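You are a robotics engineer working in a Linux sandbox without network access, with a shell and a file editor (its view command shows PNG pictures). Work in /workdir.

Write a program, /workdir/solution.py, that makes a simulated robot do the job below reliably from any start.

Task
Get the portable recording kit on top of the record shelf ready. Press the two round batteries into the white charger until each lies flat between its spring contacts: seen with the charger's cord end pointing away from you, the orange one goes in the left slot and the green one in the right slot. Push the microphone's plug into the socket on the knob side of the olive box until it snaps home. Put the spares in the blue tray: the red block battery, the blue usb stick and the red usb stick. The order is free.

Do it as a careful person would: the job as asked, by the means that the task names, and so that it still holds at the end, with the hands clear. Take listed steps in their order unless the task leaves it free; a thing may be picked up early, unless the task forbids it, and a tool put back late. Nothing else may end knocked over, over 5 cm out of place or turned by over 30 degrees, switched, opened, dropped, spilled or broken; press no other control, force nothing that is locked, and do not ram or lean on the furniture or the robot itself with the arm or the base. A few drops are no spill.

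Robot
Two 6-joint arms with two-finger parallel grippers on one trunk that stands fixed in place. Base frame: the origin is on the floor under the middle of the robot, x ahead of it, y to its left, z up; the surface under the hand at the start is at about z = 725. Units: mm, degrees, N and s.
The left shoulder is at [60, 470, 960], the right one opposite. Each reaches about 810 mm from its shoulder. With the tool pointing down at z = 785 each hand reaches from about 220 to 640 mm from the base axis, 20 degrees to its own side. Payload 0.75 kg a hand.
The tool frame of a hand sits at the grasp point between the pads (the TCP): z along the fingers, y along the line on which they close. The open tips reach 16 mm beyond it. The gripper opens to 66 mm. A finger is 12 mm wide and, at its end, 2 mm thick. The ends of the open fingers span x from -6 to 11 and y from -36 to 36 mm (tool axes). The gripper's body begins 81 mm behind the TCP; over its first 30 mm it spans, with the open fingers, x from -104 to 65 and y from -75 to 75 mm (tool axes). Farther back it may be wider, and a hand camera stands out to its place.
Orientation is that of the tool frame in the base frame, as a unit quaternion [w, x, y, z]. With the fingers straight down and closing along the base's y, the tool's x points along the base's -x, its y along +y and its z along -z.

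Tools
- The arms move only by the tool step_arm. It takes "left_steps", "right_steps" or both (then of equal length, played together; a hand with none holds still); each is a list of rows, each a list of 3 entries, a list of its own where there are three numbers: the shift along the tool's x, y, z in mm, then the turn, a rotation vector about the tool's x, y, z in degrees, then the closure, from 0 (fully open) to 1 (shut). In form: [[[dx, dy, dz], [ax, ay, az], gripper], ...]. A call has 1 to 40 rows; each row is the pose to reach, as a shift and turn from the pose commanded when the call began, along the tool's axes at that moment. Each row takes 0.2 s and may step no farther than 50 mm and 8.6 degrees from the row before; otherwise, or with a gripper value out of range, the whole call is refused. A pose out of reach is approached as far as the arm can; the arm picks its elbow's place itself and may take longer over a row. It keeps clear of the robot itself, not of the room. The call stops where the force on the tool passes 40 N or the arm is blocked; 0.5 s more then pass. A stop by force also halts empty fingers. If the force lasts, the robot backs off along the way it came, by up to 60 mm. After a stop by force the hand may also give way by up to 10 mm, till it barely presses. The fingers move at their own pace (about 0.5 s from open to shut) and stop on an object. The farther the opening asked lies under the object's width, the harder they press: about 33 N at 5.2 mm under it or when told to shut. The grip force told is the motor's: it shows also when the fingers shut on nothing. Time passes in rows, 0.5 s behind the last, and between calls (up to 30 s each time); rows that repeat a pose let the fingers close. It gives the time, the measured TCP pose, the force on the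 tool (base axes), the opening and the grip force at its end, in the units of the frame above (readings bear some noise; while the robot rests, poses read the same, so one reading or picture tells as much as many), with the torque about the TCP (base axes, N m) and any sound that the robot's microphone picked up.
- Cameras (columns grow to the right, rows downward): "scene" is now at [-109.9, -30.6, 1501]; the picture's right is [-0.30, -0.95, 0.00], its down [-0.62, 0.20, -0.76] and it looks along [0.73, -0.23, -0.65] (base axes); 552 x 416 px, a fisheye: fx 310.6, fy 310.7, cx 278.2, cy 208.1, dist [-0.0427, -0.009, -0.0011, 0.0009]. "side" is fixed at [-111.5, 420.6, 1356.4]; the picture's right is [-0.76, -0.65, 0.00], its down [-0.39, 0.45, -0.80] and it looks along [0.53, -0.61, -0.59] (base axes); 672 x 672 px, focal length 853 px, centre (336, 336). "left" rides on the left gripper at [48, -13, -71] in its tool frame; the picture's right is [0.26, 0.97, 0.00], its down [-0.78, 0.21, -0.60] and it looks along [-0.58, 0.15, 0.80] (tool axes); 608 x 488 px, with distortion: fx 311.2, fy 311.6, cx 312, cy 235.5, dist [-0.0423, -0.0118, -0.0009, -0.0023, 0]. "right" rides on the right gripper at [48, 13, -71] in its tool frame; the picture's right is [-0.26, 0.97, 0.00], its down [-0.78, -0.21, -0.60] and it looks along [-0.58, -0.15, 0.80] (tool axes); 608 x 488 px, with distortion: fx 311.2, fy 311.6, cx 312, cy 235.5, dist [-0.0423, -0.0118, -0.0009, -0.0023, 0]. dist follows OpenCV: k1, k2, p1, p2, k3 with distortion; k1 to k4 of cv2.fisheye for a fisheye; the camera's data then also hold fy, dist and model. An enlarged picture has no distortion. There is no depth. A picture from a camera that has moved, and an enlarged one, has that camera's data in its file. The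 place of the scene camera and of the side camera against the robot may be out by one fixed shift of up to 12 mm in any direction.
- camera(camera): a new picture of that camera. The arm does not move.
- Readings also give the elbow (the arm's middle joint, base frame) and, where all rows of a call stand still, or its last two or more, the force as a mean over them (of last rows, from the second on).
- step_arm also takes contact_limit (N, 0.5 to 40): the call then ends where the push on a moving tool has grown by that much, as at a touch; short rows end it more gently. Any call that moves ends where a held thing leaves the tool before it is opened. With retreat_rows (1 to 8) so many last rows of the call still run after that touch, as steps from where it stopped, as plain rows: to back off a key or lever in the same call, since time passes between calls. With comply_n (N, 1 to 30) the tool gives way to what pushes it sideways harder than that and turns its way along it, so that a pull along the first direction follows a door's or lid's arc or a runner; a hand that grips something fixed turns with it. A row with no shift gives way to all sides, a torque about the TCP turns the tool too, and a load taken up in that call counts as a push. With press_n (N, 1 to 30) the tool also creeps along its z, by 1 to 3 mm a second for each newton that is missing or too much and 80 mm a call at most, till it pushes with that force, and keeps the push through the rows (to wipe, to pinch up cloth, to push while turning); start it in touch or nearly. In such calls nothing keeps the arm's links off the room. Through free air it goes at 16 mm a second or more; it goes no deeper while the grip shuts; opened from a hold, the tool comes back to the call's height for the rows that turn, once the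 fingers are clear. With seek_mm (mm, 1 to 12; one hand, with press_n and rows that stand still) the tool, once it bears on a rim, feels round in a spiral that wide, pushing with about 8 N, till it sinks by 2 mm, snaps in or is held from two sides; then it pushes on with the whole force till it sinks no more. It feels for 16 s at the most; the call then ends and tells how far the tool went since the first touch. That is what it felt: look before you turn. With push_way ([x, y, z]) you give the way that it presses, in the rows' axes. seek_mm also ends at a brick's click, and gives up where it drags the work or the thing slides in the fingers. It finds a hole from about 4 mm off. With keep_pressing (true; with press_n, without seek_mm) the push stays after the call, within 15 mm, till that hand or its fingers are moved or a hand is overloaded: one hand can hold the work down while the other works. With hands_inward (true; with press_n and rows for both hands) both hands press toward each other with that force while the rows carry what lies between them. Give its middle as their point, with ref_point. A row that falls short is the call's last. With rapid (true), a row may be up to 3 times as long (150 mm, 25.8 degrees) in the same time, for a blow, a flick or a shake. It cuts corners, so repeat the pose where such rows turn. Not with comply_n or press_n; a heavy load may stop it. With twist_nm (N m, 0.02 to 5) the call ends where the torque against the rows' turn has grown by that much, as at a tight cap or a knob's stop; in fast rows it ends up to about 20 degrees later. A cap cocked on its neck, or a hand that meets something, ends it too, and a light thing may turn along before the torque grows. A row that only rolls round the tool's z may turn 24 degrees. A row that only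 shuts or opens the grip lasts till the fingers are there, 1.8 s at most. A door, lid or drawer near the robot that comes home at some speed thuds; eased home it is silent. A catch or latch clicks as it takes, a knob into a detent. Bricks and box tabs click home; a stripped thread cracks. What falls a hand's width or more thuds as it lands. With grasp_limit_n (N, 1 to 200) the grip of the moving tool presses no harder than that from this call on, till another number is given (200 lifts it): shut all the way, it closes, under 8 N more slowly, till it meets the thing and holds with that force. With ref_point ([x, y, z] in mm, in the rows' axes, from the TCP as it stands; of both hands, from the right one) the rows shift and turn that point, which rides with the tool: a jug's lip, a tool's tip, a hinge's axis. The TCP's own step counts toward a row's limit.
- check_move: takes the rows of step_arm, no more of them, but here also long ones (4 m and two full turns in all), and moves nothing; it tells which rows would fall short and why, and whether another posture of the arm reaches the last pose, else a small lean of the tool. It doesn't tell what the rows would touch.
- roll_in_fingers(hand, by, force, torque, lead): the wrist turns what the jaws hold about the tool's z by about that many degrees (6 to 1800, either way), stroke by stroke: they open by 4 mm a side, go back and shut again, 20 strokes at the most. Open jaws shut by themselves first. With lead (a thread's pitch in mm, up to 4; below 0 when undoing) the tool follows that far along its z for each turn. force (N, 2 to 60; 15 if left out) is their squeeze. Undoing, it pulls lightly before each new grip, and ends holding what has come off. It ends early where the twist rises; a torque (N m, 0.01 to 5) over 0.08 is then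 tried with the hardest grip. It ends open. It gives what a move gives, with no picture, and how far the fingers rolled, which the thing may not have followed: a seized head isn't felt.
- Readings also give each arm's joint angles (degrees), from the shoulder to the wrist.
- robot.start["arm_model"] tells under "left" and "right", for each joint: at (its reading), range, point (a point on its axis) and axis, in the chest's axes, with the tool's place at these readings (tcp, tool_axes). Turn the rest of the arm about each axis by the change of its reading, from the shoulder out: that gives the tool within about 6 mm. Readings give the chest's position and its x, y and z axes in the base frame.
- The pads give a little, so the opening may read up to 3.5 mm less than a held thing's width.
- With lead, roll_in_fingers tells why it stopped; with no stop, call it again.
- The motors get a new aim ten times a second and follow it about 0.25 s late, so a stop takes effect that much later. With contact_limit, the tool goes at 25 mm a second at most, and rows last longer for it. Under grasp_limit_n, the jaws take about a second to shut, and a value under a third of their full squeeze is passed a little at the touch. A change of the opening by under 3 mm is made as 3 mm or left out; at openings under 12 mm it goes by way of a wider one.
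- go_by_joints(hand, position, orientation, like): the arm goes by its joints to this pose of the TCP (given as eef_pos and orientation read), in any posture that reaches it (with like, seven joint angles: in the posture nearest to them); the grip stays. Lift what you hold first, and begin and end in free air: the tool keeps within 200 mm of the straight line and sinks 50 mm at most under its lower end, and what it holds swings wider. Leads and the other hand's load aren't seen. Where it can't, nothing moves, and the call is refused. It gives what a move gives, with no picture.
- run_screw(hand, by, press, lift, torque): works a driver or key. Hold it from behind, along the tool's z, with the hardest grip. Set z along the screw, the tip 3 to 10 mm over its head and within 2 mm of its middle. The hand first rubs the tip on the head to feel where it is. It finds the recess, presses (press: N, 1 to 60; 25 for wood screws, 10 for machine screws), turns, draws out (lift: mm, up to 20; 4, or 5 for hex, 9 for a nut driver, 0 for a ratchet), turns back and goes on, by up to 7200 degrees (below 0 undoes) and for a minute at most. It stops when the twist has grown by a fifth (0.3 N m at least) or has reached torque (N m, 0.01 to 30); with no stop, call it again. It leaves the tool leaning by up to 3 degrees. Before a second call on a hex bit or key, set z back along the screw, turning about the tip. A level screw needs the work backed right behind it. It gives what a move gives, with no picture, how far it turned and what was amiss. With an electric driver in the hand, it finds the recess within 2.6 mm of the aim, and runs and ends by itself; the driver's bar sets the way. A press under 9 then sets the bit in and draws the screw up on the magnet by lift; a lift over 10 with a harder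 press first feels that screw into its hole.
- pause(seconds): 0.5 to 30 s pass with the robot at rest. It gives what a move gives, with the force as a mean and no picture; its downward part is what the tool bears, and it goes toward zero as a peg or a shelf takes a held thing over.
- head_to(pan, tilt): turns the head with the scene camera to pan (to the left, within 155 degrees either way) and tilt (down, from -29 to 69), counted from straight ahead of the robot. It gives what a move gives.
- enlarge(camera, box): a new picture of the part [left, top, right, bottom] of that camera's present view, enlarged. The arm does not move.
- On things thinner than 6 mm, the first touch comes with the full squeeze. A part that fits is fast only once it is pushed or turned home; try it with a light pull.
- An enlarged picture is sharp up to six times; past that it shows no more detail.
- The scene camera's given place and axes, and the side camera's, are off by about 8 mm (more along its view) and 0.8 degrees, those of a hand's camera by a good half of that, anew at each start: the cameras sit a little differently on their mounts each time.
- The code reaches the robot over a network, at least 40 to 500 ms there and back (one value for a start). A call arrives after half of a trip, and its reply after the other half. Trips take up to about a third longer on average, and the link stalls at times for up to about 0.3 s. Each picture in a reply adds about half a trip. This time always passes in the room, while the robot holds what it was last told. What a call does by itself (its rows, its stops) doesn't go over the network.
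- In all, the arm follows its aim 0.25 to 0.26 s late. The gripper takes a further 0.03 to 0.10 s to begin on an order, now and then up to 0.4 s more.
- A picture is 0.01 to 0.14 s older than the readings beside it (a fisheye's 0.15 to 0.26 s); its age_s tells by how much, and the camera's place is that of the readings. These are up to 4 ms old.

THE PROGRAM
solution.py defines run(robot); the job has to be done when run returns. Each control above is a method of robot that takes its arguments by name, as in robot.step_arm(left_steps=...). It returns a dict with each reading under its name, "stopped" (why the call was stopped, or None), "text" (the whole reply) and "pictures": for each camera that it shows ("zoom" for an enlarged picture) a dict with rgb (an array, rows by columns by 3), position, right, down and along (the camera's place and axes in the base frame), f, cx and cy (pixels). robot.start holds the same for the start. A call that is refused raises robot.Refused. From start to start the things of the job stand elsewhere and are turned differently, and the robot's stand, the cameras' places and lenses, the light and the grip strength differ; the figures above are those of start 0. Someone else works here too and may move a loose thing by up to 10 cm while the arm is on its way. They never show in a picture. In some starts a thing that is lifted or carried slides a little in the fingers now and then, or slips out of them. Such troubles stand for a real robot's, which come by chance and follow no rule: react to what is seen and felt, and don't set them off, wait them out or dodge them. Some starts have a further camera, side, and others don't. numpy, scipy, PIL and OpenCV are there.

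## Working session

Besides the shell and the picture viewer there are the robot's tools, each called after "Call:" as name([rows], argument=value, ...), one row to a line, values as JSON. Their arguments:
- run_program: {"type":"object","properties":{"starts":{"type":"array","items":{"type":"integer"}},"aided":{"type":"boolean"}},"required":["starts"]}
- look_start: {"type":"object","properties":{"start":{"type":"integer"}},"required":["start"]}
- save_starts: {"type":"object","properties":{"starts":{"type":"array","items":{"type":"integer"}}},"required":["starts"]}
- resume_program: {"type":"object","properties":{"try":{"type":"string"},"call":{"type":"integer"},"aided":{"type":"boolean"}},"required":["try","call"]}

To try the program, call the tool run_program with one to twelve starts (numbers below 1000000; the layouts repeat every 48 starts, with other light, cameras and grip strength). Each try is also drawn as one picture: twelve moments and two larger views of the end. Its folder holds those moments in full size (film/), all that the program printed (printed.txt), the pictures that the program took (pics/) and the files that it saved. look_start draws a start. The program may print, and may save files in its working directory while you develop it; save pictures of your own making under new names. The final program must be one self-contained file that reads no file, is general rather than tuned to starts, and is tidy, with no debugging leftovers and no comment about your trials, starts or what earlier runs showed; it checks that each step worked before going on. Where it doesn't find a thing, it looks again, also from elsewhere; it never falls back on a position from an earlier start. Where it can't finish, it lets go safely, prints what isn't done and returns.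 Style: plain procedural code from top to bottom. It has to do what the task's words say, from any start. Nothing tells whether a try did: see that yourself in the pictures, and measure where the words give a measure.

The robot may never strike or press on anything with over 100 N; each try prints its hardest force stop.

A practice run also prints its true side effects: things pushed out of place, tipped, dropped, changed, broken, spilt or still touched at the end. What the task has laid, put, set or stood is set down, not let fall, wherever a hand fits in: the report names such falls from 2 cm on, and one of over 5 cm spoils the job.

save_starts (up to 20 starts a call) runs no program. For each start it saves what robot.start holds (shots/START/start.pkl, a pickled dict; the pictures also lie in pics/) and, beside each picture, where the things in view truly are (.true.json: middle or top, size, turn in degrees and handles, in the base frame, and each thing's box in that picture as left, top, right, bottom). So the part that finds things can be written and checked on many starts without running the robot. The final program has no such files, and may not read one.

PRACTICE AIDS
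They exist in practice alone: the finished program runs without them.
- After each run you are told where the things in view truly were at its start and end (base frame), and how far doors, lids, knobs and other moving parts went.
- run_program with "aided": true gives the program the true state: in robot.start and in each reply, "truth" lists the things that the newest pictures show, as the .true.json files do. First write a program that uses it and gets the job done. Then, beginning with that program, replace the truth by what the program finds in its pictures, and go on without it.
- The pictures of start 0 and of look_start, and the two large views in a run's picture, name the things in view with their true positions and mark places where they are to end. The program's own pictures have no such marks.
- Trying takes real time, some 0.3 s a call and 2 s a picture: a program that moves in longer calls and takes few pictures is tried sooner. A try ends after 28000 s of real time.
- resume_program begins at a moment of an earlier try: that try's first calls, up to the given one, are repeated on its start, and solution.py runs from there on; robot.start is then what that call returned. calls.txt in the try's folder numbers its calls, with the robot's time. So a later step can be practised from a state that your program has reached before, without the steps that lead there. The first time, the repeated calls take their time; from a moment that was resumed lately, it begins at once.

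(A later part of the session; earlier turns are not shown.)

Call:
run_program(starts=[36,37,38,39,40,41])

```text
start 36: the program ran to its end; ended at 582 s after 289 calls; force stops 1, the hardest at 40 N; side effects: none; picture: runs/056_start36/film.png
truly, at the start (base frame, mm): rechargeable battery middle [398.0, -107.0, 732.0], turned -136.0 degrees; first charger slot top [499.0, -7.0, 743.0], turned 90.0 degrees; rechargeable battery middle [416.0, 50.0, 732.0], turned -101.0 degrees; second charger slot top [461.0, -7.0, 743.0], turned 90.0 degrees; usb stick middle [401.0, 190.0, 729.0], turned 90.0 degrees; blue battery tray middle [545.0, 208.0, 732.0], turned -25.0 degrees; usb stick middle [621.0, 120.0, 729.0], turned 90.0 degrees; block battery middle [496.0, 102.0, 749.0], turned -107.0 degrees; microphone plug middle [408.0, -150.0, 731.0], turned 90.0 degrees; interface input socket middle [507.0, -114.0, 748.0], turned -90.0 degrees; interface gain knob middle [499.0, -150.0, 748.0], turned to 135.0 degrees (shut 0.0, open 270.0); interface volume knob middle [499.0, -230.0, 753.0], turned to 135.0 degrees (shut 0.0, open 270.0); microphone cord middle [469.0, -272.0, 742.0]; battery charger middle [480.0, 0.0, 739.0], turned 180.0 degrees; headphones middle [500.0, 460.0, 762.0], turned 90.0 degrees; olive audio interface middle [570.0, -180.0, 751.0], turned -90.0 degrees
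truly, at the end (base frame, mm): rechargeable battery middle [497.0, -9.0, 750.0], turned -90.0 degrees; first charger slot top [497.0, -10.0, 743.0], turned 90.0 degrees; rechargeable battery middle [460.0, -10.0, 750.0], turned -91.0 degrees; second charger slot top [459.0, -10.0, 743.0], turned 90.0 degrees; usb stick middle [578.0, 192.0, 733.0], turned -25.0 degrees; blue battery tray middle [545.0, 208.0, 732.0], turned -25.0 degrees; usb stick middle [513.0, 220.0, 733.0], turned -25.0 degrees; block battery middle [551.0, 219.0, 753.0], turned 34.0 degrees; microphone plug middle [488.0, -116.0, 748.0], turned -86.0 degrees; interface input socket middle [508.0, -115.0, 748.0], turned -86.0 degrees; microphone cord middle [451.0, -281.0, 740.0]; headphones middle [500.0, 460.0, 762.0], turned 90.0 degrees; interface volume knob middle [507.0, -231.0, 752.0], turned to 135.0 degrees (shut 0.0, open 270.0); microphone middle [571.0, -415.0, 744.0], turned 87.0 degrees; interface gain knob middle [502.0, -151.0, 748.0], turned to 135.0 degrees (shut 0.0, open 270.0); olive audio interface middle [575.0, -176.0, 751.0], turned -86.0 degrees
truly, parts that move: interface gain knob turns from 0 (shut) to 270 (open) degrees: 135 at the start, 135 to 135 on the way, 135 at the end; interface volume knob turns from 0 (shut) to 270 (open) degrees: 135 at the start, 135 to 135 on the way, 135 at the end
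calibration: 54 pairs of views agree within 0.25 mm
calibration: 169 pairs of views agree within 0.21 mm
calibration: 171 pairs of views agree within 0.20 mm
The recording kit is ready.

start 37: the program ran to its end; ended at 584 s after 274 calls; force stops 1, the hardest at 40 N; side effects: none; picture: runs/056_start37/film.png
truly, at the start (base frame, mm): rechargeable battery middle [265.0, -114.0, 732.0], turned 109.0 degrees; first charger slot top [449.0, -107.0, 743.0], turned 90.0 degrees; rechargeable battery middle [357.0, -179.0, 732.0], turned -123.0 degrees; second charger slot top [411.0, -107.0, 743.0], turned 90.0 degrees; usb stick middle [351.0, 90.0, 729.0], turned 90.0 degrees; blue battery tray middle [456.0, 57.0, 732.0], turned 115.0 degrees; usb stick middle [571.0, 20.0, 729.0], turned 90.0 degrees; block battery middle [319.0, -10.0, 749.0], turned 19.0 degrees; microphone plug middle [358.0, -250.0, 731.0], turned 90.0 degrees; interface input socket middle [457.0, -214.0, 748.0], turned -90.0 degrees; interface gain knob middle [449.0, -250.0, 748.0], turned to 135.0 degrees (shut 0.0, open 270.0); interface volume knob middle [449.0, -330.0, 753.0], turned to 135.0 degrees (shut 0.0, open 270.0); microphone cord middle [419.0, -372.0, 742.0]; olive audio interface middle [520.0, -280.0, 751.0], turned -90.0 degrees; battery charger middle [430.0, -100.0, 739.0], turned 180.0 degrees; charger mains cord middle [542.0, -165.0, 729.0]
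truly, at the end (base frame, mm): rechargeable battery middle [448.0, -111.0, 750.0], turned 91.0 degrees; first charger slot top [449.0, -111.0, 743.0], turned 90.0 degrees; rechargeable battery middle [412.0, -111.0, 750.0], turned 89.0 degrees; second charger slot top [411.0, -111.0, 743.0], turned 90.0 degrees; usb stick middle [459.0, 49.0, 733.0], turned 114.0 degrees; blue battery tray middle [459.0, 54.0, 732.0], turned 115.0 degrees; usb stick middle [445.0, 81.0, 733.0], turned 115.0 degrees; block battery middle [482.0, 28.0, 753.0], turned 40.0 degrees; microphone plug middle [439.0, -213.0, 748.0], turned -87.0 degrees; interface input socket middle [459.0, -211.0, 748.0], turned -87.0 degrees; microphone cord middle [402.0, -378.0, 740.0]; interface volume knob middle [457.0, -328.0, 752.0], turned to 135.0 degrees (shut 0.0, open 270.0); headphones middle [450.0, 360.0, 762.0], turned 90.0 degrees; interface gain knob middle [453.0, -248.0, 748.0], turned to 135.0 degrees (shut 0.0, open 270.0); olive audio interface middle [526.0, -274.0, 751.0], turned -87.0 degrees; microphone middle [521.0, -515.0, 744.0], turned 87.0 degrees
truly, parts that move: interface gain knob turns from 0 (shut) to 270 (open) degrees: 135 at the start, 135 to 135 on the way, 135 at the end; interface volume knob turns from 0 (shut) to 270 (open) degrees: 135 at the start, 135 to 135 on the way, 135 at the end
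calibration: 57 pairs of views agree within 0.29 mm
calibration: 184 pairs of views agree within 0.28 mm
calibration: 184 pairs of views agree within 0.27 mm
the blue usb stick is not where it was
the block battery has been moved
The recording kit is ready.

start 38: the program ran to its end; ended at 593 s after 277 calls; force stops 1, the hardest at 40 N; side effects: none; picture: runs/056_start38/film.png
truly, at the start (base frame, mm): rechargeable battery middle [390.0, 36.0, 732.0], turned -179.0 degrees; first charger slot top [449.0, -57.0, 743.0], turned 90.0 degrees; rechargeable battery middle [282.0, -17.0, 732.0], turned -40.0 degrees; second charger slot top [411.0, -57.0, 743.0], turned 90.0 degrees; usb stick middle [351.0, 140.0, 729.0], turned 90.0 degrees; blue battery tray middle [447.0, 150.0, 732.0], turned -85.0 degrees; usb stick middle [571.0, 70.0, 729.0], turned 90.0 degrees; block battery middle [315.0, 51.0, 749.0], turned 81.0 degrees; microphone plug middle [358.0, -200.0, 731.0], turned 90.0 degrees; interface input socket middle [457.0, -164.0, 748.0], turned -90.0 degrees; interface gain knob middle [449.0, -200.0, 748.0], turned to 135.0 degrees (shut 0.0, open 270.0); battery charger middle [430.0, -50.0, 739.0], turned 180.0 degrees; interface volume knob middle [449.0, -280.0, 753.0], turned to 135.0 degrees (shut 0.0, open 270.0); olive audio interface middle [520.0, -230.0, 751.0], turned -90.0 degrees; microphone cord middle [419.0, -322.0, 742.0]; charger mains cord middle [542.0, -115.0, 729.0]
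truly, at the end (base frame, mm): rechargeable battery middle [451.0, -60.0, 750.0], turned 89.0 degrees; first charger slot top [450.0, -59.0, 743.0], turned 89.0 degrees; rechargeable battery middle [413.0, -58.0, 750.0], turned -91.0 degrees; second charger slot top [412.0, -58.0, 743.0], turned 89.0 degrees; usb stick middle [445.0, 184.0, 733.0], turned -85.0 degrees; blue battery tray middle [448.0, 149.0, 732.0], turned -85.0 degrees; usb stick middle [452.0, 112.0, 733.0], turned 96.0 degrees; block battery middle [448.0, 149.0, 753.0], turned 95.0 degrees; microphone plug middle [437.0, -163.0, 748.0], turned -87.0 degrees; interface input socket middle [457.0, -162.0, 748.0], turned -87.0 degrees; microphone cord middle [402.0, -328.0, 740.0]; headphones middle [450.0, 410.0, 762.0], turned 90.0 degrees; interface volume knob middle [454.0, -278.0, 752.0], turned to 135.0 degrees (shut 0.0, open 270.0); interface gain knob middle [450.0, -198.0, 748.0], turned to 135.0 degrees (shut 0.0, open 270.0); microphone middle [521.0, -465.0, 744.0], turned 87.0 degrees; olive audio interface middle [523.0, -225.0, 751.0], turned -87.0 degrees
truly, parts that move: interface gain knob turns from 0 (shut) to 270 (open) degrees: 135 at the start, 135 to 135 on the way, 135 at the end; interface volume knob turns from 0 (shut) to 270 (open) degrees: 135 at the start, 135 to 135 on the way, 135 at the end
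calibration: 55 pairs of views agree within 0.23 mm
calibration: 178 pairs of views agree within 0.21 mm
calibration: 171 pairs of views agree within 0.19 mm
the red usb stick is not where it was
The recording kit is ready.

start 39: the program ran to its end; ended at 598 s after 301 calls; force stops 1, the hardest at 48 N; side effects: interface was pushed out of place; picture: runs/056_start39/film.png
truly, at the start (base frame, mm): rechargeable battery middle [449.0, -181.0, 732.0], turned 93.0 degrees; first charger slot top [499.0, -57.0, 743.0], turned 90.0 degrees; rechargeable battery middle [325.0, 52.0, 732.0], turned 21.0 degrees; second charger slot top [461.0, -57.0, 743.0], turned 90.0 degrees; usb stick middle [401.0, 140.0, 729.0], turned 90.0 degrees; blue battery tray middle [503.0, 147.0, 732.0], turned -117.0 degrees; usb stick middle [621.0, 70.0, 729.0], turned 90.0 degrees; block battery middle [333.0, -38.0, 749.0], turned -57.0 degrees; microphone plug middle [408.0, -202.0, 731.0], turned 90.0 degrees; interface input socket middle [507.0, -164.0, 748.0], turned -90.0 degrees; interface gain knob middle [499.0, -200.0, 748.0], turned to 135.0 degrees (shut 0.0, open 270.0); battery charger middle [480.0, -50.0, 739.0], turned 180.0 degrees; microphone cord middle [455.0, -319.0, 750.0]; interface volume knob middle [499.0, -280.0, 752.0], turned to 135.0 degrees (shut 0.0, open 270.0); olive audio interface middle [570.0, -230.0, 751.0], turned -90.0 degrees; charger mains cord middle [592.0, -115.0, 729.0]
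truly, at the end (base frame, mm): rechargeable battery middle [499.0, -59.0, 750.0], turned -89.0 degrees; first charger slot top [499.0, -58.0, 743.0], turned 91.0 degrees; rechargeable battery middle [463.0, -60.0, 750.0], turned -89.0 degrees; second charger slot top [461.0, -59.0, 743.0], turned 91.0 degrees; usb stick middle [491.0, 112.0, 733.0], turned 63.0 degrees; blue battery tray middle [505.0, 146.0, 732.0], turned -117.0 degrees; usb stick middle [521.0, 178.0, 733.0], turned 80.0 degrees; block battery middle [507.0, 146.0, 753.0], turned 79.0 degrees; microphone plug middle [457.0, -191.0, 731.0], turned 54.0 degrees; interface input socket middle [571.0, -163.0, 747.0], turned -88.0 degrees; headphones middle [500.0, 410.0, 762.0], turned 90.0 degrees; microphone cord middle [496.0, -310.0, 740.0]; microphone middle [503.0, -527.0, 740.0], turned -158.0 degrees; interface volume knob middle [566.0, -279.0, 752.0], turned to 135.0 degrees (shut 0.0, open 270.0); interface gain knob middle [563.0, -199.0, 747.0], turned to 135.0 degrees (shut 0.0, open 270.0); olive audio interface middle [635.0, -227.0, 751.0], turned -88.0 degrees
truly, parts that move: interface gain knob turns from 0 (shut) to 270 (open) degrees: 135 at the start, 135 to 135 on the way, 135 at the end; interface volume knob turns from 0 (shut) to 270 (open) degrees: 135 at the start, 135 to 135 on the way, 135 at the end
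calibration: 55 pairs of views agree within 0.27 mm
calibration: 175 pairs of views agree within 0.23 mm
calibration: 176 pairs of views agree within 0.23 mm
the blue usb stick has been moved
the arm was stopped: stopped in row 3 (left hand): the force on the tool passed its limit at 48 N (the readings are from after the stop); the commanded pose is now the measured one
there is no way to take the plug
there is no way to take the plug
there is no way to take the plug
there is no way to take the plug
there is no way to take the plug
Not done: the plug is not in the box

start 40: the program ran to its end; ended at 524 s after 264 calls; force stops 1, the hardest at 40 N; side effects: none; picture: runs/056_start40/film.png
truly, at the start (base frame, mm): rechargeable battery middle [353.0, -77.0, 732.0], turned -173.0 degrees; first charger slot top [449.0, -57.0, 743.0], turned 90.0 degrees; rechargeable battery middle [339.0, 31.0, 732.0], turned -5.0 degrees; second charger slot top [411.0, -57.0, 743.0], turned 90.0 degrees; usb stick middle [351.0, 140.0, 729.0], turned 90.0 degrees; blue battery tray middle [466.0, 200.0, 732.0], turned -26.0 degrees; usb stick middle [571.0, 70.0, 729.0], turned 90.0 degrees; block battery middle [336.0, -13.0, 749.0], turned -64.0 degrees; microphone plug middle [358.0, -200.0, 731.0], turned 90.0 degrees; interface input socket middle [457.0, -164.0, 748.0], turned -90.0 degrees; interface gain knob middle [449.0, -200.0, 748.0], turned to 135.0 degrees (shut 0.0, open 270.0); interface volume knob middle [449.0, -280.0, 753.0], turned to 135.0 degrees (shut 0.0, open 270.0); olive audio interface middle [520.0, -230.0, 751.0], turned -90.0 degrees; microphone cord middle [419.0, -322.0, 742.0]; battery charger middle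 [430.0, -50.0, 739.0], turned 180.0 degrees; charger mains cord middle [542.0, -115.0, 729.0]
truly, at the end (base frame, mm): rechargeable battery middle [443.0, -61.0, 750.0], turned 91.0 degrees; first charger slot top [443.0, -61.0, 743.0], turned 90.0 degrees; rechargeable battery middle [404.0, -60.0, 750.0], turned -90.0 degrees; second charger slot top [406.0, -61.0, 743.0], turned 90.0 degrees; usb stick middle [431.0, 215.0, 733.0], turned 153.0 degrees; blue battery tray middle [464.0, 201.0, 732.0], turned -26.0 degrees; usb stick middle [498.0, 183.0, 733.0], turned 153.0 degrees; block battery middle [477.0, 214.0, 753.0], turned -28.0 degrees; microphone plug middle [439.0, -160.0, 748.0], turned -87.0 degrees; interface input socket middle [459.0, -159.0, 748.0], turned -87.0 degrees; microphone cord middle [402.0, -326.0, 740.0]; headphones middle [450.0, 410.0, 762.0], turned 90.0 degrees; interface volume knob middle [456.0, -275.0, 752.0], turned to 135.0 degrees (shut 0.0, open 270.0); interface gain knob middle [452.0, -195.0, 748.0], turned to 135.0 degrees (shut 0.0, open 270.0); microphone middle [521.0, -465.0, 744.0], turned 87.0 degrees; olive audio interface middle [525.0, -222.0, 751.0], turned -87.0 degrees
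truly, parts that move: interface gain knob turns from 0 (shut) to 270 (open) degrees: 135 at the start, 135 to 135 on the way, 135 at the end; interface volume knob turns from 0 (shut) to 270 (open) degrees: 135 at the start, 135 to 135 on the way, 135 at the end
calibration: 56 pairs of views agree within 0.25 mm
calibration: 191 pairs of views agree within 0.20 mm
calibration: 190 pairs of views agree within 0.20 mm
The recording kit is ready.

start 41: the program ran to its end; ended at 652 s after 271 calls; force stops 1, the hardest at 40 N; side effects: none; picture: runs/056_start41/film.png
truly, at the start (base frame, mm): rechargeable battery middle [353.0, 53.0, 732.0], turned 83.0 degrees; first charger slot top [499.0, -7.0, 743.0], turned 90.0 degrees; rechargeable battery middle [413.0, 54.0, 732.0], turned -76.0 degrees; second charger slot top [461.0, -7.0, 743.0], turned 90.0 degrees; usb stick middle [401.0, 190.0, 729.0], turned 90.0 degrees; blue battery tray middle [524.0, 152.0, 732.0], turned 72.0 degrees; usb stick middle [621.0, 120.0, 729.0], turned 90.0 degrees; block battery middle [423.0, 110.0, 749.0], turned -69.0 degrees; microphone plug middle [408.0, -150.0, 731.0], turned 90.0 degrees; interface input socket middle [507.0, -114.0, 748.0], turned -90.0 degrees; interface gain knob middle [499.0, -150.0, 748.0], turned to 135.0 degrees (shut 0.0, open 270.0); interface volume knob middle [499.0, -230.0, 753.0], turned to 135.0 degrees (shut 0.0, open 270.0); battery charger middle [480.0, 0.0, 739.0], turned 180.0 degrees; microphone cord middle [469.0, -272.0, 742.0]; olive audio interface middle [570.0, -180.0, 751.0], turned -90.0 degrees; charger mains cord middle [592.0, -65.0, 729.0]
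truly, at the end (base frame, mm): rechargeable battery middle [498.0, -12.0, 750.0], turned 90.0 degrees; first charger slot top [498.0, -12.0, 743.0], turned 89.0 degrees; rechargeable battery middle [461.0, -12.0, 750.0], turned -91.0 degrees; second charger slot top [461.0, -11.0, 743.0], turned 89.0 degrees; usb stick middle [516.0, 114.0, 733.0], turned 72.0 degrees; blue battery tray middle [526.0, 150.0, 732.0], turned 72.0 degrees; usb stick middle [538.0, 185.0, 733.0], turned 88.0 degrees; block battery middle [538.0, 146.0, 753.0], turned -50.0 degrees; microphone plug middle [488.0, -114.0, 748.0], turned -87.0 degrees; interface input socket middle [508.0, -113.0, 748.0], turned -87.0 degrees; microphone cord middle [451.0, -279.0, 740.0]; headphones middle [500.0, 460.0, 762.0], turned 90.0 degrees; interface volume knob middle [505.0, -229.0, 752.0], turned to 135.0 degrees (shut 0.0, open 270.0); microphone middle [571.0, -415.0, 744.0], turned 87.0 degrees; interface gain knob middle [501.0, -149.0, 748.0], turned to 135.0 degrees (shut 0.0, open 270.0); olive audio interface middle [574.0, -176.0, 751.0], turned -87.0 degrees
truly, parts that move: interface gain knob turns from 0 (shut) to 270 (open) degrees: 135 at the start, 135 to 135 on the way, 135 at the end; interface volume knob turns from 0 (shut) to 270 (open) degrees: 135 at the start, 135 to 135 on the way, 135 at the end
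calibration: 56 pairs of views agree within 0.25 mm
calibration: 173 pairs of views agree within 0.21 mm
calibration: 170 pairs of views agree within 0.19 mm
the orange battery is not where it was
The recording kit is ready.
```

View /workdir/runs/056_start39/film.png

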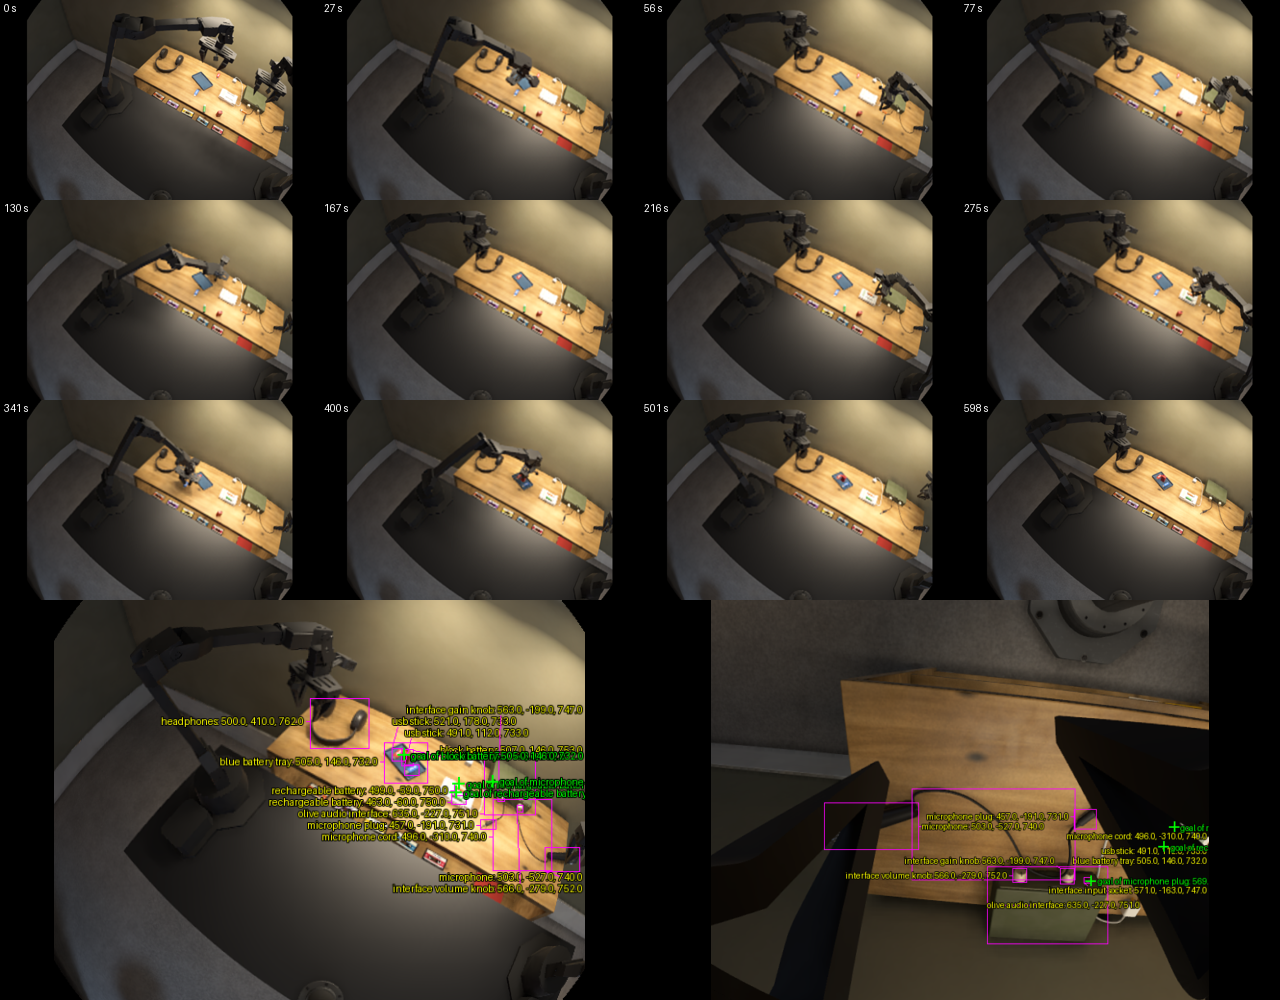

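```bash
cd /workdir && ls runs/056_start39 runs/056_start39/film; ls runs/056_start39/pics | wc -l; cat runs/056_start39/printed.txt; cut -c1-200 runs/056_start39/calls.txt | sed -n 170,301p
```

```text
runs/056_start39:
calls.txt
film
film.png
pics
printed.txt
solution.py

runs/056_start39/film:
00_0s.png
01_27s.png
02_56s.png
03_77s.png
04_130s.png
05_167s.png
06_216s.png
07_275s.png
08_341s.png
09_400s.png
10_501s.png
11_598s.png
160
calibration: 55 pairs of views agree within 0.27 mm
calibration: 175 pairs of views agree within 0.23 mm
calibration: 176 pairs of views agree within 0.23 mm
the blue usb stick has been moved
the arm was stopped: stopped in row 3 (left hand): the force on the tool passed its limit at 48 N (the readings are from after the stop); the commanded pose is now the measured one
there is no way to take the plug
there is no way to take the plug
there is no way to take the plug
there is no way to take the plug
there is no way to take the plug
Not done: the plug is not in the box
170 330.9 s step_arm
171 331.0 s camera
172 333.4 s step_arm
173 336.2 s step_arm
174 336.3 s camera
175 338.5 s step_arm
176 339.7 s step_arm
177 340.9 s step_arm
178 342.0 s step_arm
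179 344.0 s step_arm
180 347.7 s step_arm
181 347.8 s camera
182 349.6 s step_arm
183 350.8 s step_arm
184 351.9 s step_arm
185 353.2 s step_arm
186 354.4 s step_arm
187 355.5 s step_arm
188 356.7 s step_arm
189 357.9 s step_arm
190 360.6 s step_arm
191 360.7 s camera
192 363.8 s step_arm
193 364.9 s step_arm
194 365.0 s camera
195 368.9 s step_arm
196 373.1 s step_arm
197 373.2 s camera
198 375.2 s step_arm
199 376.4 s step_arm
200 377.6 s step_arm
201 378.7 s step_arm
202 379.9 s step_arm
203 381.1 s step_arm
204 383.0 s step_arm
205 390.0 s step_arm
206 390.1 s camera
207 391.9 s step_arm
208 393.1 s step_arm
209 394.3 s step_arm
210 395.5 s step_arm
211 396.7 s step_arm
212 397.9 s step_arm
213 399.0 s step_arm
214 400.2 s step_arm
215 403.0 s step_arm
216 403.0 s camera
217 409.9 s step_arm
218 411.1 s step_arm
219 411.2 s camera
220 415.8 s step_arm
221 417.8 s step_arm
222 422.2 s step_arm
223 422.2 s camera
224 425.9 s step_arm
225 425.9 s camera
226 427.6 s step_arm
227 435.7 s step_arm
228 437.7 s step_arm
229 442.3 s step_arm
230 443.4 s step_arm
231 444.6 s step_arm
232 445.8 s step_arm
233 447.0 s step_arm
234 448.1 s step_arm
235 449.3 s step_arm
236 450.5 s step_arm
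237 451.6 s step_arm
238 452.8 s step_arm
239 455.2 s step_arm
240 461.2 s step_arm
241 462.6 s step_arm
242 462.7 s camera
243 467.6 s step_arm
244 467.6 s camera
245 472.0 s step_arm
246 476.9 s step_arm
247 476.9 s camera
248 481.8 s step_arm
249 481.9 s camera
250 486.8 s step_arm
251 486.9 s camera
252 490.5 s step_arm
253 490.6 s camera
254 492.7 s step_arm
255 496.3 s step_arm
256 496.4 s camera
257 501.3 s step_arm
258 501.3 s camera
259 506.2 s step_arm
260 506.3 s camera
261 510.0 s step_arm
262 510.0 s camera
263 511.9 s step_arm
264 515.6 s step_arm
265 515.6 s camera
266 520.5 s step_arm
267 520.6 s camera
268 525.5 s step_arm
269 525.6 s camera
270 529.2 s step_arm
271 529.3 s camera
272 531.0 s step_arm
273 534.7 s step_arm
274 534.7 s camera
275 539.6 s step_arm
276 539.7 s camera
277 544.6 s step_arm
278 544.6 s camera
279 548.3 s step_arm
280 548.4 s camera
281 550.2 s step_arm
282 553.8 s step_arm
283 553.9 s camera
284 558.7 s step_arm
285 558.8 s camera
286 563.7 s step_arm
287 563.7 s camera
288 567.4 s step_arm
289 567.4 s camera
290 571.2 s step_arm
291 571.2 s camera
292 575.1 s step_arm
293 575.1 s camera
294 580.2 s step_arm
295 582.2 s step_arm
296 587.5 s step_arm
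297 587.5 s camera
298 591.4 s step_arm
299 591.5 s camera
300 596.0 s step_arm
301 598.0 s step_arm
```

```bash
cd /workdir && cat dev/src/h_plug.py
```

```text
cat: dev/src/h_plug.py: No such file or directory
```

```bash
cd /workdir && ls src dev | head -80; cat src/h_plug.py
```

```text
dev:
__pycache__
ba.py
ba0.pkl
ba14.pkl
ba5.pkl
build.sh
cal0.pkl
cal14.pkl
cal5.pkl
data.py
drops.py
ed.py
err0.py
full.py
hook.py
kin.py
kit.py
main.py
mont.py
res_fric.py
res_plug.py
rows44.pkl
show.py
summ.py
t1.py
t10.py
t11.py
t12.py
t13.py
t14.py
t15.py
t16.py
t17.py
t18.py
t19.py
t2.py
t20.py
t21.py
t22.py
t23.py
t24.py
t25.py
t26.py
t27.py
t28.py
t29.py
t3.py
t30.py
t31.py
t32.py
t33.py
t34.py
t35.py
t36.py
t37.py
t38.py
t4.py
t40.py
t41.py
t42.py
t43.py
t44.py
t45.py
t5.py
t6.py
t7.py
t8.py
t9.py
tri.py
unused.py
vis.py
wood.py
xp.py

src:
a_head.py
b_arm.py
c_cam.py
d_cal.py
# ---------------------------------------------------------------- the plug

NOSE = np.array([18.0, 0.0, 0.0])               # front of the plug's body, in its own frame


def snapped(world):
    return any("snap" in arm["sounds"] for arm in world["arms"])


def box_is_backed(world):
    box = world["things"]["box"]
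    return "backed" in world and abs(within(box, world["backed"])[1]) < 8


def back_the_box(world, arm):
    """Slides the light box back until the wall holds it, so that it can take the push of the plug."""
    tip = np.array([0.0, 0.0, 16.0])
    search(world, "box", arm)
    box = world["things"]["box"]
    world.setdefault("home", box["position"])
    way = box["rotation"][:, 1]
    rotation = fingers_down(heading(way), 30)
    start = box["position"] + box["rotation"] @ [5, -64, 6] - rotation @ tip
    set_gap(arm, 0)
    travel(world, arm, start - 35 * way + 15 * UP, rotation)
    move(arm, start - 10 * way, rotation, pace=8)
    home_in(arm, tip, start - 8 * way + rotation @ tip, 1.5, 3)
    to_edge = max(0, int(gaps(box["position"][None], obstacles(world))[0, 0, 0]) - 76)
    move(arm, start + to_edge * way, rotation, pace=4, learn=False)
    reached = [(tool_pose(arm)[0] - start) @ way]
    for distance in range(to_edge + 4, to_edge + 60, 4):
        move(arm, start + distance * way, rotation, pace=99, learn=False)
        reached.append((tool_pose(arm)[0] - start) @ way)
        if distance - reached[-1] > 9 and reached[-1] - reached[-3:][0] < 2.5:
            break
    else:
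        raise Failed("no wall was felt behind the box")
    relax(arm)
    move(arm, tool_pose(arm)[0] - 35 * way + 15 * UP, rotation, pace=8, learn=False)
    world["things"]["box"] = dict(box, position=box["position"] + reached[-1] * way)
    search(world, "box", arm)
    world["backed"] = world["things"]["box"]["position"]


def socket_shift(world, view):
    """How far from its known place, across the line of sight, a view shows the socket; None if it doesn't."""
    box, view = world["things"]["box"], dict(view, free=np.ones(view["rgb"].shape[:2], np.float32))
    mouth, facing = box["position"] + box["rotation"] @ SOCKET, plug_pose(world, 0)[1]
    fits = [fit([view], dict(SOCKET_MODEL, position=mouth + view["axes"] @ [across, down, 0], rotation=facing),
                (4, 2.5, 1.5, 1, 0.6), (5, 5, 0.01, 0.01, 0.01, 0.01), view["axes"])
            for across, down in product((0, -5, 5), repeat=2)]
    socket = max(fits, key=lambda thing: thing["score"])
    return socket["position"] - mouth if socket["score"] > 0.45 else None


def side_views(world, arm):
    """The other hand's enlarged view of the held plug and the socket, if it can get one."""
    helper = next(other for other in world["arms"] if other is not arm)
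    position, rotation = plug_pose(world, -10)
    target, bearing = position + rotation @ NOSE, heading(rotation[:, 0])
    poses = (viewpoint(world, helper, target, 185, bearing - angle * helper["side"], slant)
             for angle, slant in product((65, 55, 45), (52, 58, 63)))
    pose = next((pose for pose in poses if pose), None)
    if pose is None:
        return []
    travel(world, helper, *pose)
    set_gap(helper, 66)
    view = look_closer(helper, target, 115)
    withdraw(world, helper)
    shift = socket_shift(world, view)
    if shift is None:
        return []
    # The view is shifted to agree on the socket, and the fingers that hide things in it are the holder's.
    position, rotation = tool_pose(arm)
    return [dict(view, place=view["place"] - shift, tcp=position, tool=rotation, gap=arm["gap"])]


def aim_plug(world, arm):
    """Measures the socket from where it shows beside the fingers, and then the plug, held just before it."""
    box = world["things"]["box"]
    mouth = box["position"] + box["rotation"] @ SOCKET
    for depth, aside in ((18, 27), (10, 40)):
        position, rotation = plug_pose(world, depth)
        travel(world, arm, *holding(arm["load"], position + rotation @ [0, aside * arm["side"], 55], rotation))
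        view = look_closer(arm, mouth, 100)
        shift = socket_shift(world, view)
        if shift is not None:
            break
    else:
        raise Failed("the socket was not seen")
    ray = mouth + shift - view["place"]
    box["position"] = box["position"] + shift - ray * shift[2] / ray[2]
    travel(world, arm, *holding(arm["load"], *plug_pose(world, -22)))
    return check_load(world, arm, [look(arm)] + side_views(world, arm), (-12, 12))


def push_plug(world, arm, bias, force):
    """Guides the pin into the socket until the plug's body touches squarely, and then pushes hard."""
    load, (position, rotation) = arm["load"], plug_pose(world, 0)
    position, way = position + rotation @ bias, rotation[:, 0]
    nose, line = load["position"] + load["rotation"] @ NOSE, position + rotation @ NOSE
    move(arm, *holding(load, position - 8 * way, rotation), pace=4)
    for depth in (-4, 4, 12, 18):
        home_in(arm, nose, line + depth * way, 1.0, 3)
    for _ in range(3):
        home_in(arm, nose, line + (PIN_LENGTH - 3) * way, 0.8, 3)
        nudge(arm, line + (PIN_LENGTH + 0.3) * way - at(arm, nose), nose, learn=False)
        if np.linalg.norm(np.cross(at(arm, nose) - line, way)) < 1.1:
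            break
    bear(arm, nose, force * way - 2 * UP)


def plug_in(world, arm):
    """Pushes the held plug home. Further pushes are aimed afresh, and vary a little in force and place."""
    for pushes, (bias, force) in enumerate(((0, 27), (0, 29), (1.1, 31), (-1.1, 31))):
        if not aim_plug(world, arm) and pushes:
            raise Failed("the plug has turned in the fingers")
        push_plug(world, arm, np.array([0, -arm["side"], 1]) * bias, force)
        if snapped(world):
            return
        move(arm, *holding(arm["load"], *plug_pose(world, -22)), pace=6, learn=False)
    raise Failed("the plug didn't snap home")


def draw_box_back(world, arm):
    """Draws the box to its own place by the plug, which also tries the plug's hold."""
    box, (position, rotation) = world["things"]["box"], tool_pose(arm)
    way = box["rotation"][:, 1]
    move(arm, position + (within(box, world["home"])[1] - 4) * way, rotation, pace=4, learn=False)
    box["position"] = box["position"] + (tool_pose(arm)[0] - position) * [1, 1, 0]
    let_go(world, arm)
    check_plug(world, look_over(world, arm, (box["position"] + plug_pose(world, 0)[0]) / 2, 2))


def check_plug(world, views):
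    """Finds the box in the views, and makes sure that the plug sits in its socket."""
    if not (confirm(world, views, "box") or identify(world, views, "box")):
        search(world, "box")
    position, rotation = plug_pose(world, PIN_LENGTH)
    body = dict(world["things"]["plug"], position=position, rotation=rotation)
    plug = fit(views, dict(body, parts=body["parts"][:1]), (6, 4, 2.5, 1.5), (5, 5, 1, 0.01, 2, 5), rotation)
    note(world, dict(plug, parts=body["parts"]))
    if plug["score"] < 0.25 and identify(world, views, "plug"):
        for arm in world["arms"]:
            arm["sounds"] = ""


def plugged(world):
    return snapped(world) and np.linalg.norm(world["things"]["box"]["position"] - world["home"]) < 30
```

```bash
cd /workdir && ls runs/056_start39/pics | grep png | tr '\n' ' '
```

```text
000_left.png 000_right.png 000_scene.png 000_side.png 006_left.png 008_left.png 011_left.png 013_left.png 016_left.png 018_left.png 021_left.png 023_left.png 026_left.png 028_left.png 031_left.png 035_right.png 037_right.png 040_right.png 042_right.png 045_right.png 047_right.png 050_right.png 052_right.png 055_right.png 057_right.png 060_right.png 066_left.png 075_left.png 087_left.png 091_left.png 097_right.png 108_right.png 127_right.png 130_right.png 134_right.png 147_right.png 163_right.png 167_right.png 173_left.png 176_left.png 194_left.png 197_left.png 199_left.png 201_left.png 204_left.png 212_left.png 223_left.png 226_left.png 229_left.png 239_left.png 250_left.png 253_left.png 258_right.png 260_right.png 278_right.png 280_right.png 284_right.png 286_right.png 288_right.png 290_right.png 293_right.png 296_right.png 298_right.png 300_right.png 303_right.png 305_right.png 307_right.png 310_right.png 313_right.png 315_right.png 317_right.png 319_right.png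 322_right.png 325_right.png 327_right.png 329_right.png 331_right.png 333_right.png 337_left.png 340_left.png 
```

```bash
cd /workdir && cat src/f_plan.py
```

```text
# ---------------------------------------------------------------- planning

GRIP = np.array([5.0, 0.0, 13.0])               # middle of the pads' ends, in the tool frame
HOVER = 45                                      # the hand takes its last look from this far back
SPARES = ["red usb stick", "blue usb stick", "block battery"]
SLOTS = {"orange battery": 18.7, "green battery": -18.7}     # to the left, seen towards the cord end
GOALS = {"red usb stick": "tray", "orange battery": "charger", "green battery": "charger",
         "blue usb stick": "tray", "block battery": "tray", "plug": "box"}
TRAY_FLOOR = 4.0
CLUTTER_HEIGHT = 76
BATTERY_TILT = 8
PIN_LENGTH = 25
SOCKET = np.array([-65.0, -63.0, -3.5])         # in the box's frame, whose y points away from the knob side


def lattice(x0, x1, y0, y1, z0, z1, step=14):
    """Points that fill a box."""
    ticks = [np.linspace(low, high, int((high - low) / step) + 2) for low, high in ((x0, x1), (y0, y1), (z0, z1))]
    return np.stack(np.meshgrid(*ticks), -1).reshape(-1, 3)


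def hand_points(gap):
    """Points all over the gripper, in the tool frame, and the extra room that each should have."""
    back = np.array([0, 3, 6, 10, 15, 21, 28, 36, 44, 52, 62, 75])
    fingers = np.array([[x, side * (gap / 2 + y), 16 - b] for b in back for side in (1, -1)
                        for x in np.linspace(max(-0.5 - 0.37 * b, -23), 9.5 + 0.17 * b if b < 50 else 31, 3)
                        for y in (0, min(2 + 0.4 * b, 28))])
    body = np.r_[lattice(-22, 35, -77, 77, -100, -72), lattice(-112, -36, -27, 27, -140, -95),
                 lattice(22, 66, -27, 27, -93, -69), lattice(-42, 42, -42, 42, -230, -135, 40)]
    return np.r_[fingers, body], np.r_[(16 - fingers[:, 2]) / 20, np.full(len(body), 5.0)]


def extent(thing):
    """Half the size of the box that holds a thing with its ends, which aren't always told apart."""
    more = {"blue usb stick": (11, 0, 0), "red usb stick": (11, 0, 0), "plug": (25, 0, 0), "block battery": (2, 0, 3)}
    return thing["size"] / 2 + more.get(thing["name"], 0)


def obstacles(world, *left_out):
    """Boxes (middles, axes, half sizes) round the wall and the things on the shelf."""
    boxes = [world["wall"]] + world["clutter"]
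    for name, thing in world["things"].items():
        if name in left_out:
            continue
        if name == "tray":
            pieces = [((0, side * 41.5, 0), (65, 1.5, 7)) for side in (1, -1)]
            pieces += [((side * 64, 0, 0), (1.5, 42.5, 7)) for side in (1, -1)]
        elif name == "charger":
            pieces = [((0, 0, -4.5), (58, 38, 10)), ((44, 0, 0), (10.5, 36, 14.5)), ((-37.5, 0, 0), (18, 36, 11.5))]
        elif name == "box":
            pieces = [((0, 0, 0), (89, 62, 27)), ((-30, -71, -3), (10, 10, 10)), ((50, -71, 2), (10, 10, 10))]
        else:
            pieces = [((0, 0, 0), extent(thing))]
        boxes += [(thing["position"] + thing["rotation"] @ middle, thing["rotation"], half) for middle, half in pieces]
    return [np.array(column, float) for column in zip(*boxes)]


def within(thing, point):
    """A point in a thing's own frame."""
    return (point - thing["position"]) @ thing["rotation"]


def lies_over(thing, point):
    return np.all(np.abs(within(thing, point))[:2] < thing["size"][:2] / 2)


def gaps(points, boxes):
    """For each box, point and axis of the box: how far the point lies outside it."""
    middles, axes, halves = boxes
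    return np.abs((points - middles[:, None]) @ axes) - halves[:, None]


def room(position, rotation, gap, boxes):
    """The least distance between the hand in a pose and the boxes."""
    points, extra = hand_points(gap)
    return (gaps(points @ rotation.T + position, boxes).max(2) - extra).min()


def pose_cost(arm, position, rotation, gap, boxes):
    """How awkward it is to work in a pose and to come to it along the fingers; None if that can't be done."""
    q = posture(arm, position, rotation, 1)
    if q is None:
        return None
    back = position - HOVER * rotation[:, 2]
    free = min(room(point, rotation, gap, boxes) for point in (position, (position + back) / 2, back))
    if free < -1.5 or any(posture(arm, point, rotation) is None for point in (back, position + 25 * UP)):
        return None
    lean = np.degrees(np.arcsin(rotation[2, 0]))
    strain = (2 * max(0, q[1] - 64) + max(0, 50 - q[2]) / 2 + max(0, 30 - q[4]) / 4 + max(0, q[4] - 105) / 3
              + max(0, abs(q[5]) - 140) / 5)
    return strain + max(0, 6 - free) ** 2 + (lean + 8) ** 2 / 100


def in_hand(thing, position, rotation):
    """A thing in the frame of the tool that closes on it; the pads centre it and square it up."""
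    facing = rotation.T @ thing["rotation"]
    across = np.abs(facing[1]).argmax()
    axis = facing[:, across] * np.sign(facing[1, across])
    swivel = np.degrees(np.cross(axis, [0, 1, 0]))
    return dict(thing, position=(thing["position"] - position) @ rotation * [1, 0, 1], rotation=turn(swivel) @ facing,
                width=thing["size"][across], skew=np.linalg.norm(swivel))


def carried(load, position, rotation):
    """A held thing in the base frame."""
    return dict(load, position=position + rotation @ load["position"], rotation=rotation @ load["rotation"])


def holding(load, position, rotation):
    """The tool pose that brings a held thing to a pose."""
    tool = rotation @ load["rotation"].T
    return position - tool @ load["position"], tool


def grasps(world, thing, skews=(0,)):
    """Ways to take a thing, the best first.

    A skewed grasp reaches farther; the pads then turn the thing. A skew of 90 degrees takes it by its ends.
    """
    boxes, (length, _, tall), ways = obstacles(world, thing["name"]), thing["size"], []
    # How far under the thing's middle the fingertips go.
    depth = 3.5 if thing["name"] in SLOTS else 4.0 if thing["name"] == "plug" else min(tall / 2 - 1.5, 20 - tall / 2)
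    middle = thing["position"] - thing["rotation"][:, 0] * (5 if thing["name"] == "plug" else 0)
    turns = (0,) if thing["name"] == "plug" else (0, 90, 180, 270) if tall > length else (0, 180)
    leans = (20, 25, 15) if thing["name"] == "plug" else (-20, -10, 0, 8, 15, 20, 25, 30, 35, 40, 45)
    for arm, quarter, skew, lean in product(world["arms"], turns, skews, leans):
        rotation = fingers_down(heading(thing["rotation"][:, 0]) + quarter + skew, lean)
        position = middle - rotation @ GRIP
        position[2] = middle[2] - depth - (slab(-0.5, 9.5, 0, 0, 16, 16) @ rotation[2]).min()
        load, options = in_hand(thing, position, rotation), []
        for play in (14, 8):
            gap = load["width"] + play + load["skew"] / 3
            cost = pose_cost(arm, position, rotation, gap, boxes)
            # Nothing else may get between the fingers as they close.
            if cost is not None and all(room(position, rotation, narrower, boxes) > -1.5
                                        for narrower in np.arange(load["width"] + 2, gap, 4)):
                options.append((cost + (14 - play) / 2 + min(skew ** 2 / 30, 55), gap))
        if options:
            cost, gap = min(options)
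            ways.append(dict(cost=cost, arm=arm, position=position, rotation=rotation, gap=gap, load=load))
    return sorted(ways, key=lambda way: way["cost"])


def slot_pose(world, name, flip=0, along=0.0, above=0.0, tilt=0.0):
    """A battery's pose in its slot, shifted towards the cord end and raised, with that end tilted down."""
    charger = world["things"]["charger"]
    return (charger["position"] + charger["rotation"] @ [6.8 + along, SLOTS[name], 10.5 + above],
            charger["rotation"] @ turn([0, tilt, 0]) @ spin(flip))


def in_tray(world, name):
    thing, tray = world["things"][name], world["things"]["tray"]
    reach = np.abs(tray["rotation"].T @ thing["rotation"]) @ thing["size"] / 2
    return np.all(np.abs(within(tray, thing["position"]))[:2] + reach[:2] < [64.5, 42])


def tray_places(world, load):
    """Poses (cost, position, rotation) in the tray that are clear of its walls and of what lies in it."""
    tray, half, places = world["things"]["tray"], extent(load), []
    boxes = obstacles(world, load["name"])
    spots = lattice(-48, 48, -24, 24, 0, 0, 6.1)[::2]
    more = any(name not in world["things"] or not in_tray(world, name) for name in SPARES if name != load["name"])
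    for yaw in range(0, 360, 15):
        rotation = tray["rotation"] @ spin(yaw)
        reach = np.abs(spin(yaw)) @ half
        outline = lattice(-half[0], half[0], -half[1], half[1], 0, 0, 8)[::2] @ rotation.T
        for spot in spots[np.all(np.abs(spots) + reach < [58, 35.5, 99], axis=1)]:
            position = tray["position"] + tray["rotation"] @ spot + UP * (TRAY_FLOOR - 7 + load["size"][2] / 2)
            points = (outline + position) * [1, 1, 0] + UP * (tray["position"][2] - 2)
            free = gaps(points, boxes).max(2).min()
            if free > 3:
                # Things are kept towards the ends and square to the tray, which leaves room for the others.
                crowding = (60 - abs(spot[0]) + reach[0] / 2) / 6 + abs(wrap(yaw, 90)) / 10
                places.append((crowding * more + max(0, 9 - free), position, rotation))
    return places


def free_places(world, load, near):
    """Poses (cost, position, rotation) on bare shelf."""
    boxes, places = obstacles(world, load["name"]), []
    for row, column in np.argwhere(world["bare"][::12, ::12]) * 12:
        position = np.r_[MAP_CORNER + [2 * column, 2 * row], world["shelf"] + load["size"][2] / 2]
        if gaps(position[None], boxes)[..., :2].max(2).min() > 42:
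            places += [(np.linalg.norm(position - near) / 20, position, spin(yaw)) for yaw in range(0, 360, 30)]
    return places


def goal_places(world, load):
    name = load["name"]
    if name in SLOTS:
        return [(0, *slot_pose(world, name, flip, tilt=BATTERY_TILT)) for flip in (0, 180)]
    if name == "plug":
        return [(0, *plug_pose(world, PIN_LENGTH))]
    return tray_places(world, load)


def placings(world, arm, load, places):
    """Yields the ways in which an arm can bring what it holds to these places, roughly the best first."""
    boxes, ways = obstacles(world, load["name"]), []
    for cost, position, rotation in places:
        pose = holding(load, position, rotation)
        stretch = np.linalg.norm(to_wrist(arm, *pose))
        if stretch < 600:
            ways.append(dict(cost=cost, guess=cost + max(0, stretch - 565) / 3, pose=pose, position=position,
                             rotation=rotation))
    ways.sort(key=lambda way: way["guess"])
    for first in range(0, min(len(ways), 200), 20):
        batch = [(pose_cost(arm, *way["pose"], load["width"] + 7, boxes), way) for way in ways[first:first + 20]]
        yield from sorted((dict(way, cost=way["cost"] + cost) for cost, way in batch if cost is not None),
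                          key=lambda way: way["cost"])


def direct_plan(world, thing, ways):
    """The best of these grasps from which the same arm can bring the thing to its goal, or None."""
    best, places = None, goal_places(world, thing)
    for grasp in ways if places else []:
        if best and grasp["cost"] + min(place[0] for place in places) > best["cost"] - 1:
            break
        way = next(placings(world, grasp["arm"], grasp["load"], places), None)
        if way and (best is None or grasp["cost"] + way["cost"] < best["cost"]):
            best = dict(grasp, cost=grasp["cost"] + way["cost"], relay=None)
    return best


def plan(world, name):
    """How to take a thing: straight to its goal, or first to a place from where that can be done better."""
    thing = world["things"][name]
    ways = grasps(world, thing)
    if not ways or ways[0]["cost"] > 30:
        ways = grasps(world, thing, [*range(-40, 41, 10)] + [90] * (name in SLOTS))
    best = direct_plan(world, thing, ways)
    goal = world["things"][GOALS[name]]
    places = free_places(world, thing, (thing["position"] + goal["position"]) / 2)
    for grasp in ways[:3]:
        if best and best["cost"] < grasp["cost"] + 40:
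            break
        for way in islice(placings(world, grasp["arm"], grasp["load"], places), 24):
            there = dict(thing, position=way["position"], rotation=way["rotation"])
            onward = direct_plan(world, there, grasps(world, there))
            cost = grasp["cost"] + way["cost"] + onward["cost"] + 10 if onward else np.inf
            if onward and (best is None or cost < best["cost"]):
                best = dict(grasp, cost=cost, relay=(0, way["position"], way["rotation"]))
    return best


def plug_pose(world, depth):
    """The plug's pose with its pin this deep in the socket."""
    box = world["things"]["box"]
    rotation = box["rotation"] @ spin(90)
    return box["position"] + box["rotation"] @ SOCKET + rotation[:, 0] * (depth - 43), rotation


def map_shelf(world, views):
    """Notes where the shelf is bare for a good way round, the wall behind its far edge, and what else stands on it."""
    wood = cv2.morphologyEx(top_view(views, "bare", world["shelf"]), cv2.MORPH_OPEN, np.ones((5, 5), np.uint8))
    outline = max(cv2.findContours(wood, cv2.RETR_EXTERNAL, cv2.CHAIN_APPROX_NONE)[0], key=cv2.contourArea)
    middle, sides, angle = cv2.minAreaRect(outline)
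    corners = MAP_CORNER + 2 * cv2.boxPoints((middle, sides, angle))
    first, second = corners[np.argsort(corners[:, 0])[2:]]
    axes = spin(wrap(heading(second - first) - 90, 180))
    world["wall"] = (np.r_[(first + second) / 2, world["shelf"]] + axes[:, 0] * 110, axes, (100, 900, 900))
    inner = cv2.boxPoints((middle, (sides[0] - 45, sides[1] - 45), angle)).astype(np.int32)
    world["clutter"] = dark_clutter(views, cv2.fillPoly(np.zeros_like(wood), [inner], 1), world["shelf"])
    wood = cv2.morphologyEx(wood, cv2.MORPH_CLOSE, np.ones((3, 3), np.uint8))
    world["bare"] = cv2.erode(wood, cv2.getStructuringElement(cv2.MORPH_ELLIPSE, (41, 41)), borderValue=0)


def dark_clutter(views, region, shelf):
    """Boxes, strip by strip, round the tall black things in a region of the map: headphones and microphone."""
    half = CLUTTER_HEIGHT / 2
    mask = cv2.morphologyEx(top_view(views, "black", shelf + half) * region, cv2.MORPH_CLOSE, np.ones((5, 5), np.uint8))
    count, labels = cv2.connectedComponents(mask)
    boxes = []
    for label in range(1, count):
        points = MAP_CORNER + 2 * np.argwhere(labels == label)[:, ::-1]
        if len(points) > 200:
            for strip in np.unique(points[:, 0] // 36):
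                inside = points[points[:, 0] // 36 == strip]
                low, high = inside.min(0), inside.max(0)
                boxes.append((np.r_[(low + high) / 2, shelf + half], np.eye(3), np.r_[(high - low) / 2 + 1, half]))
    return boxes
```

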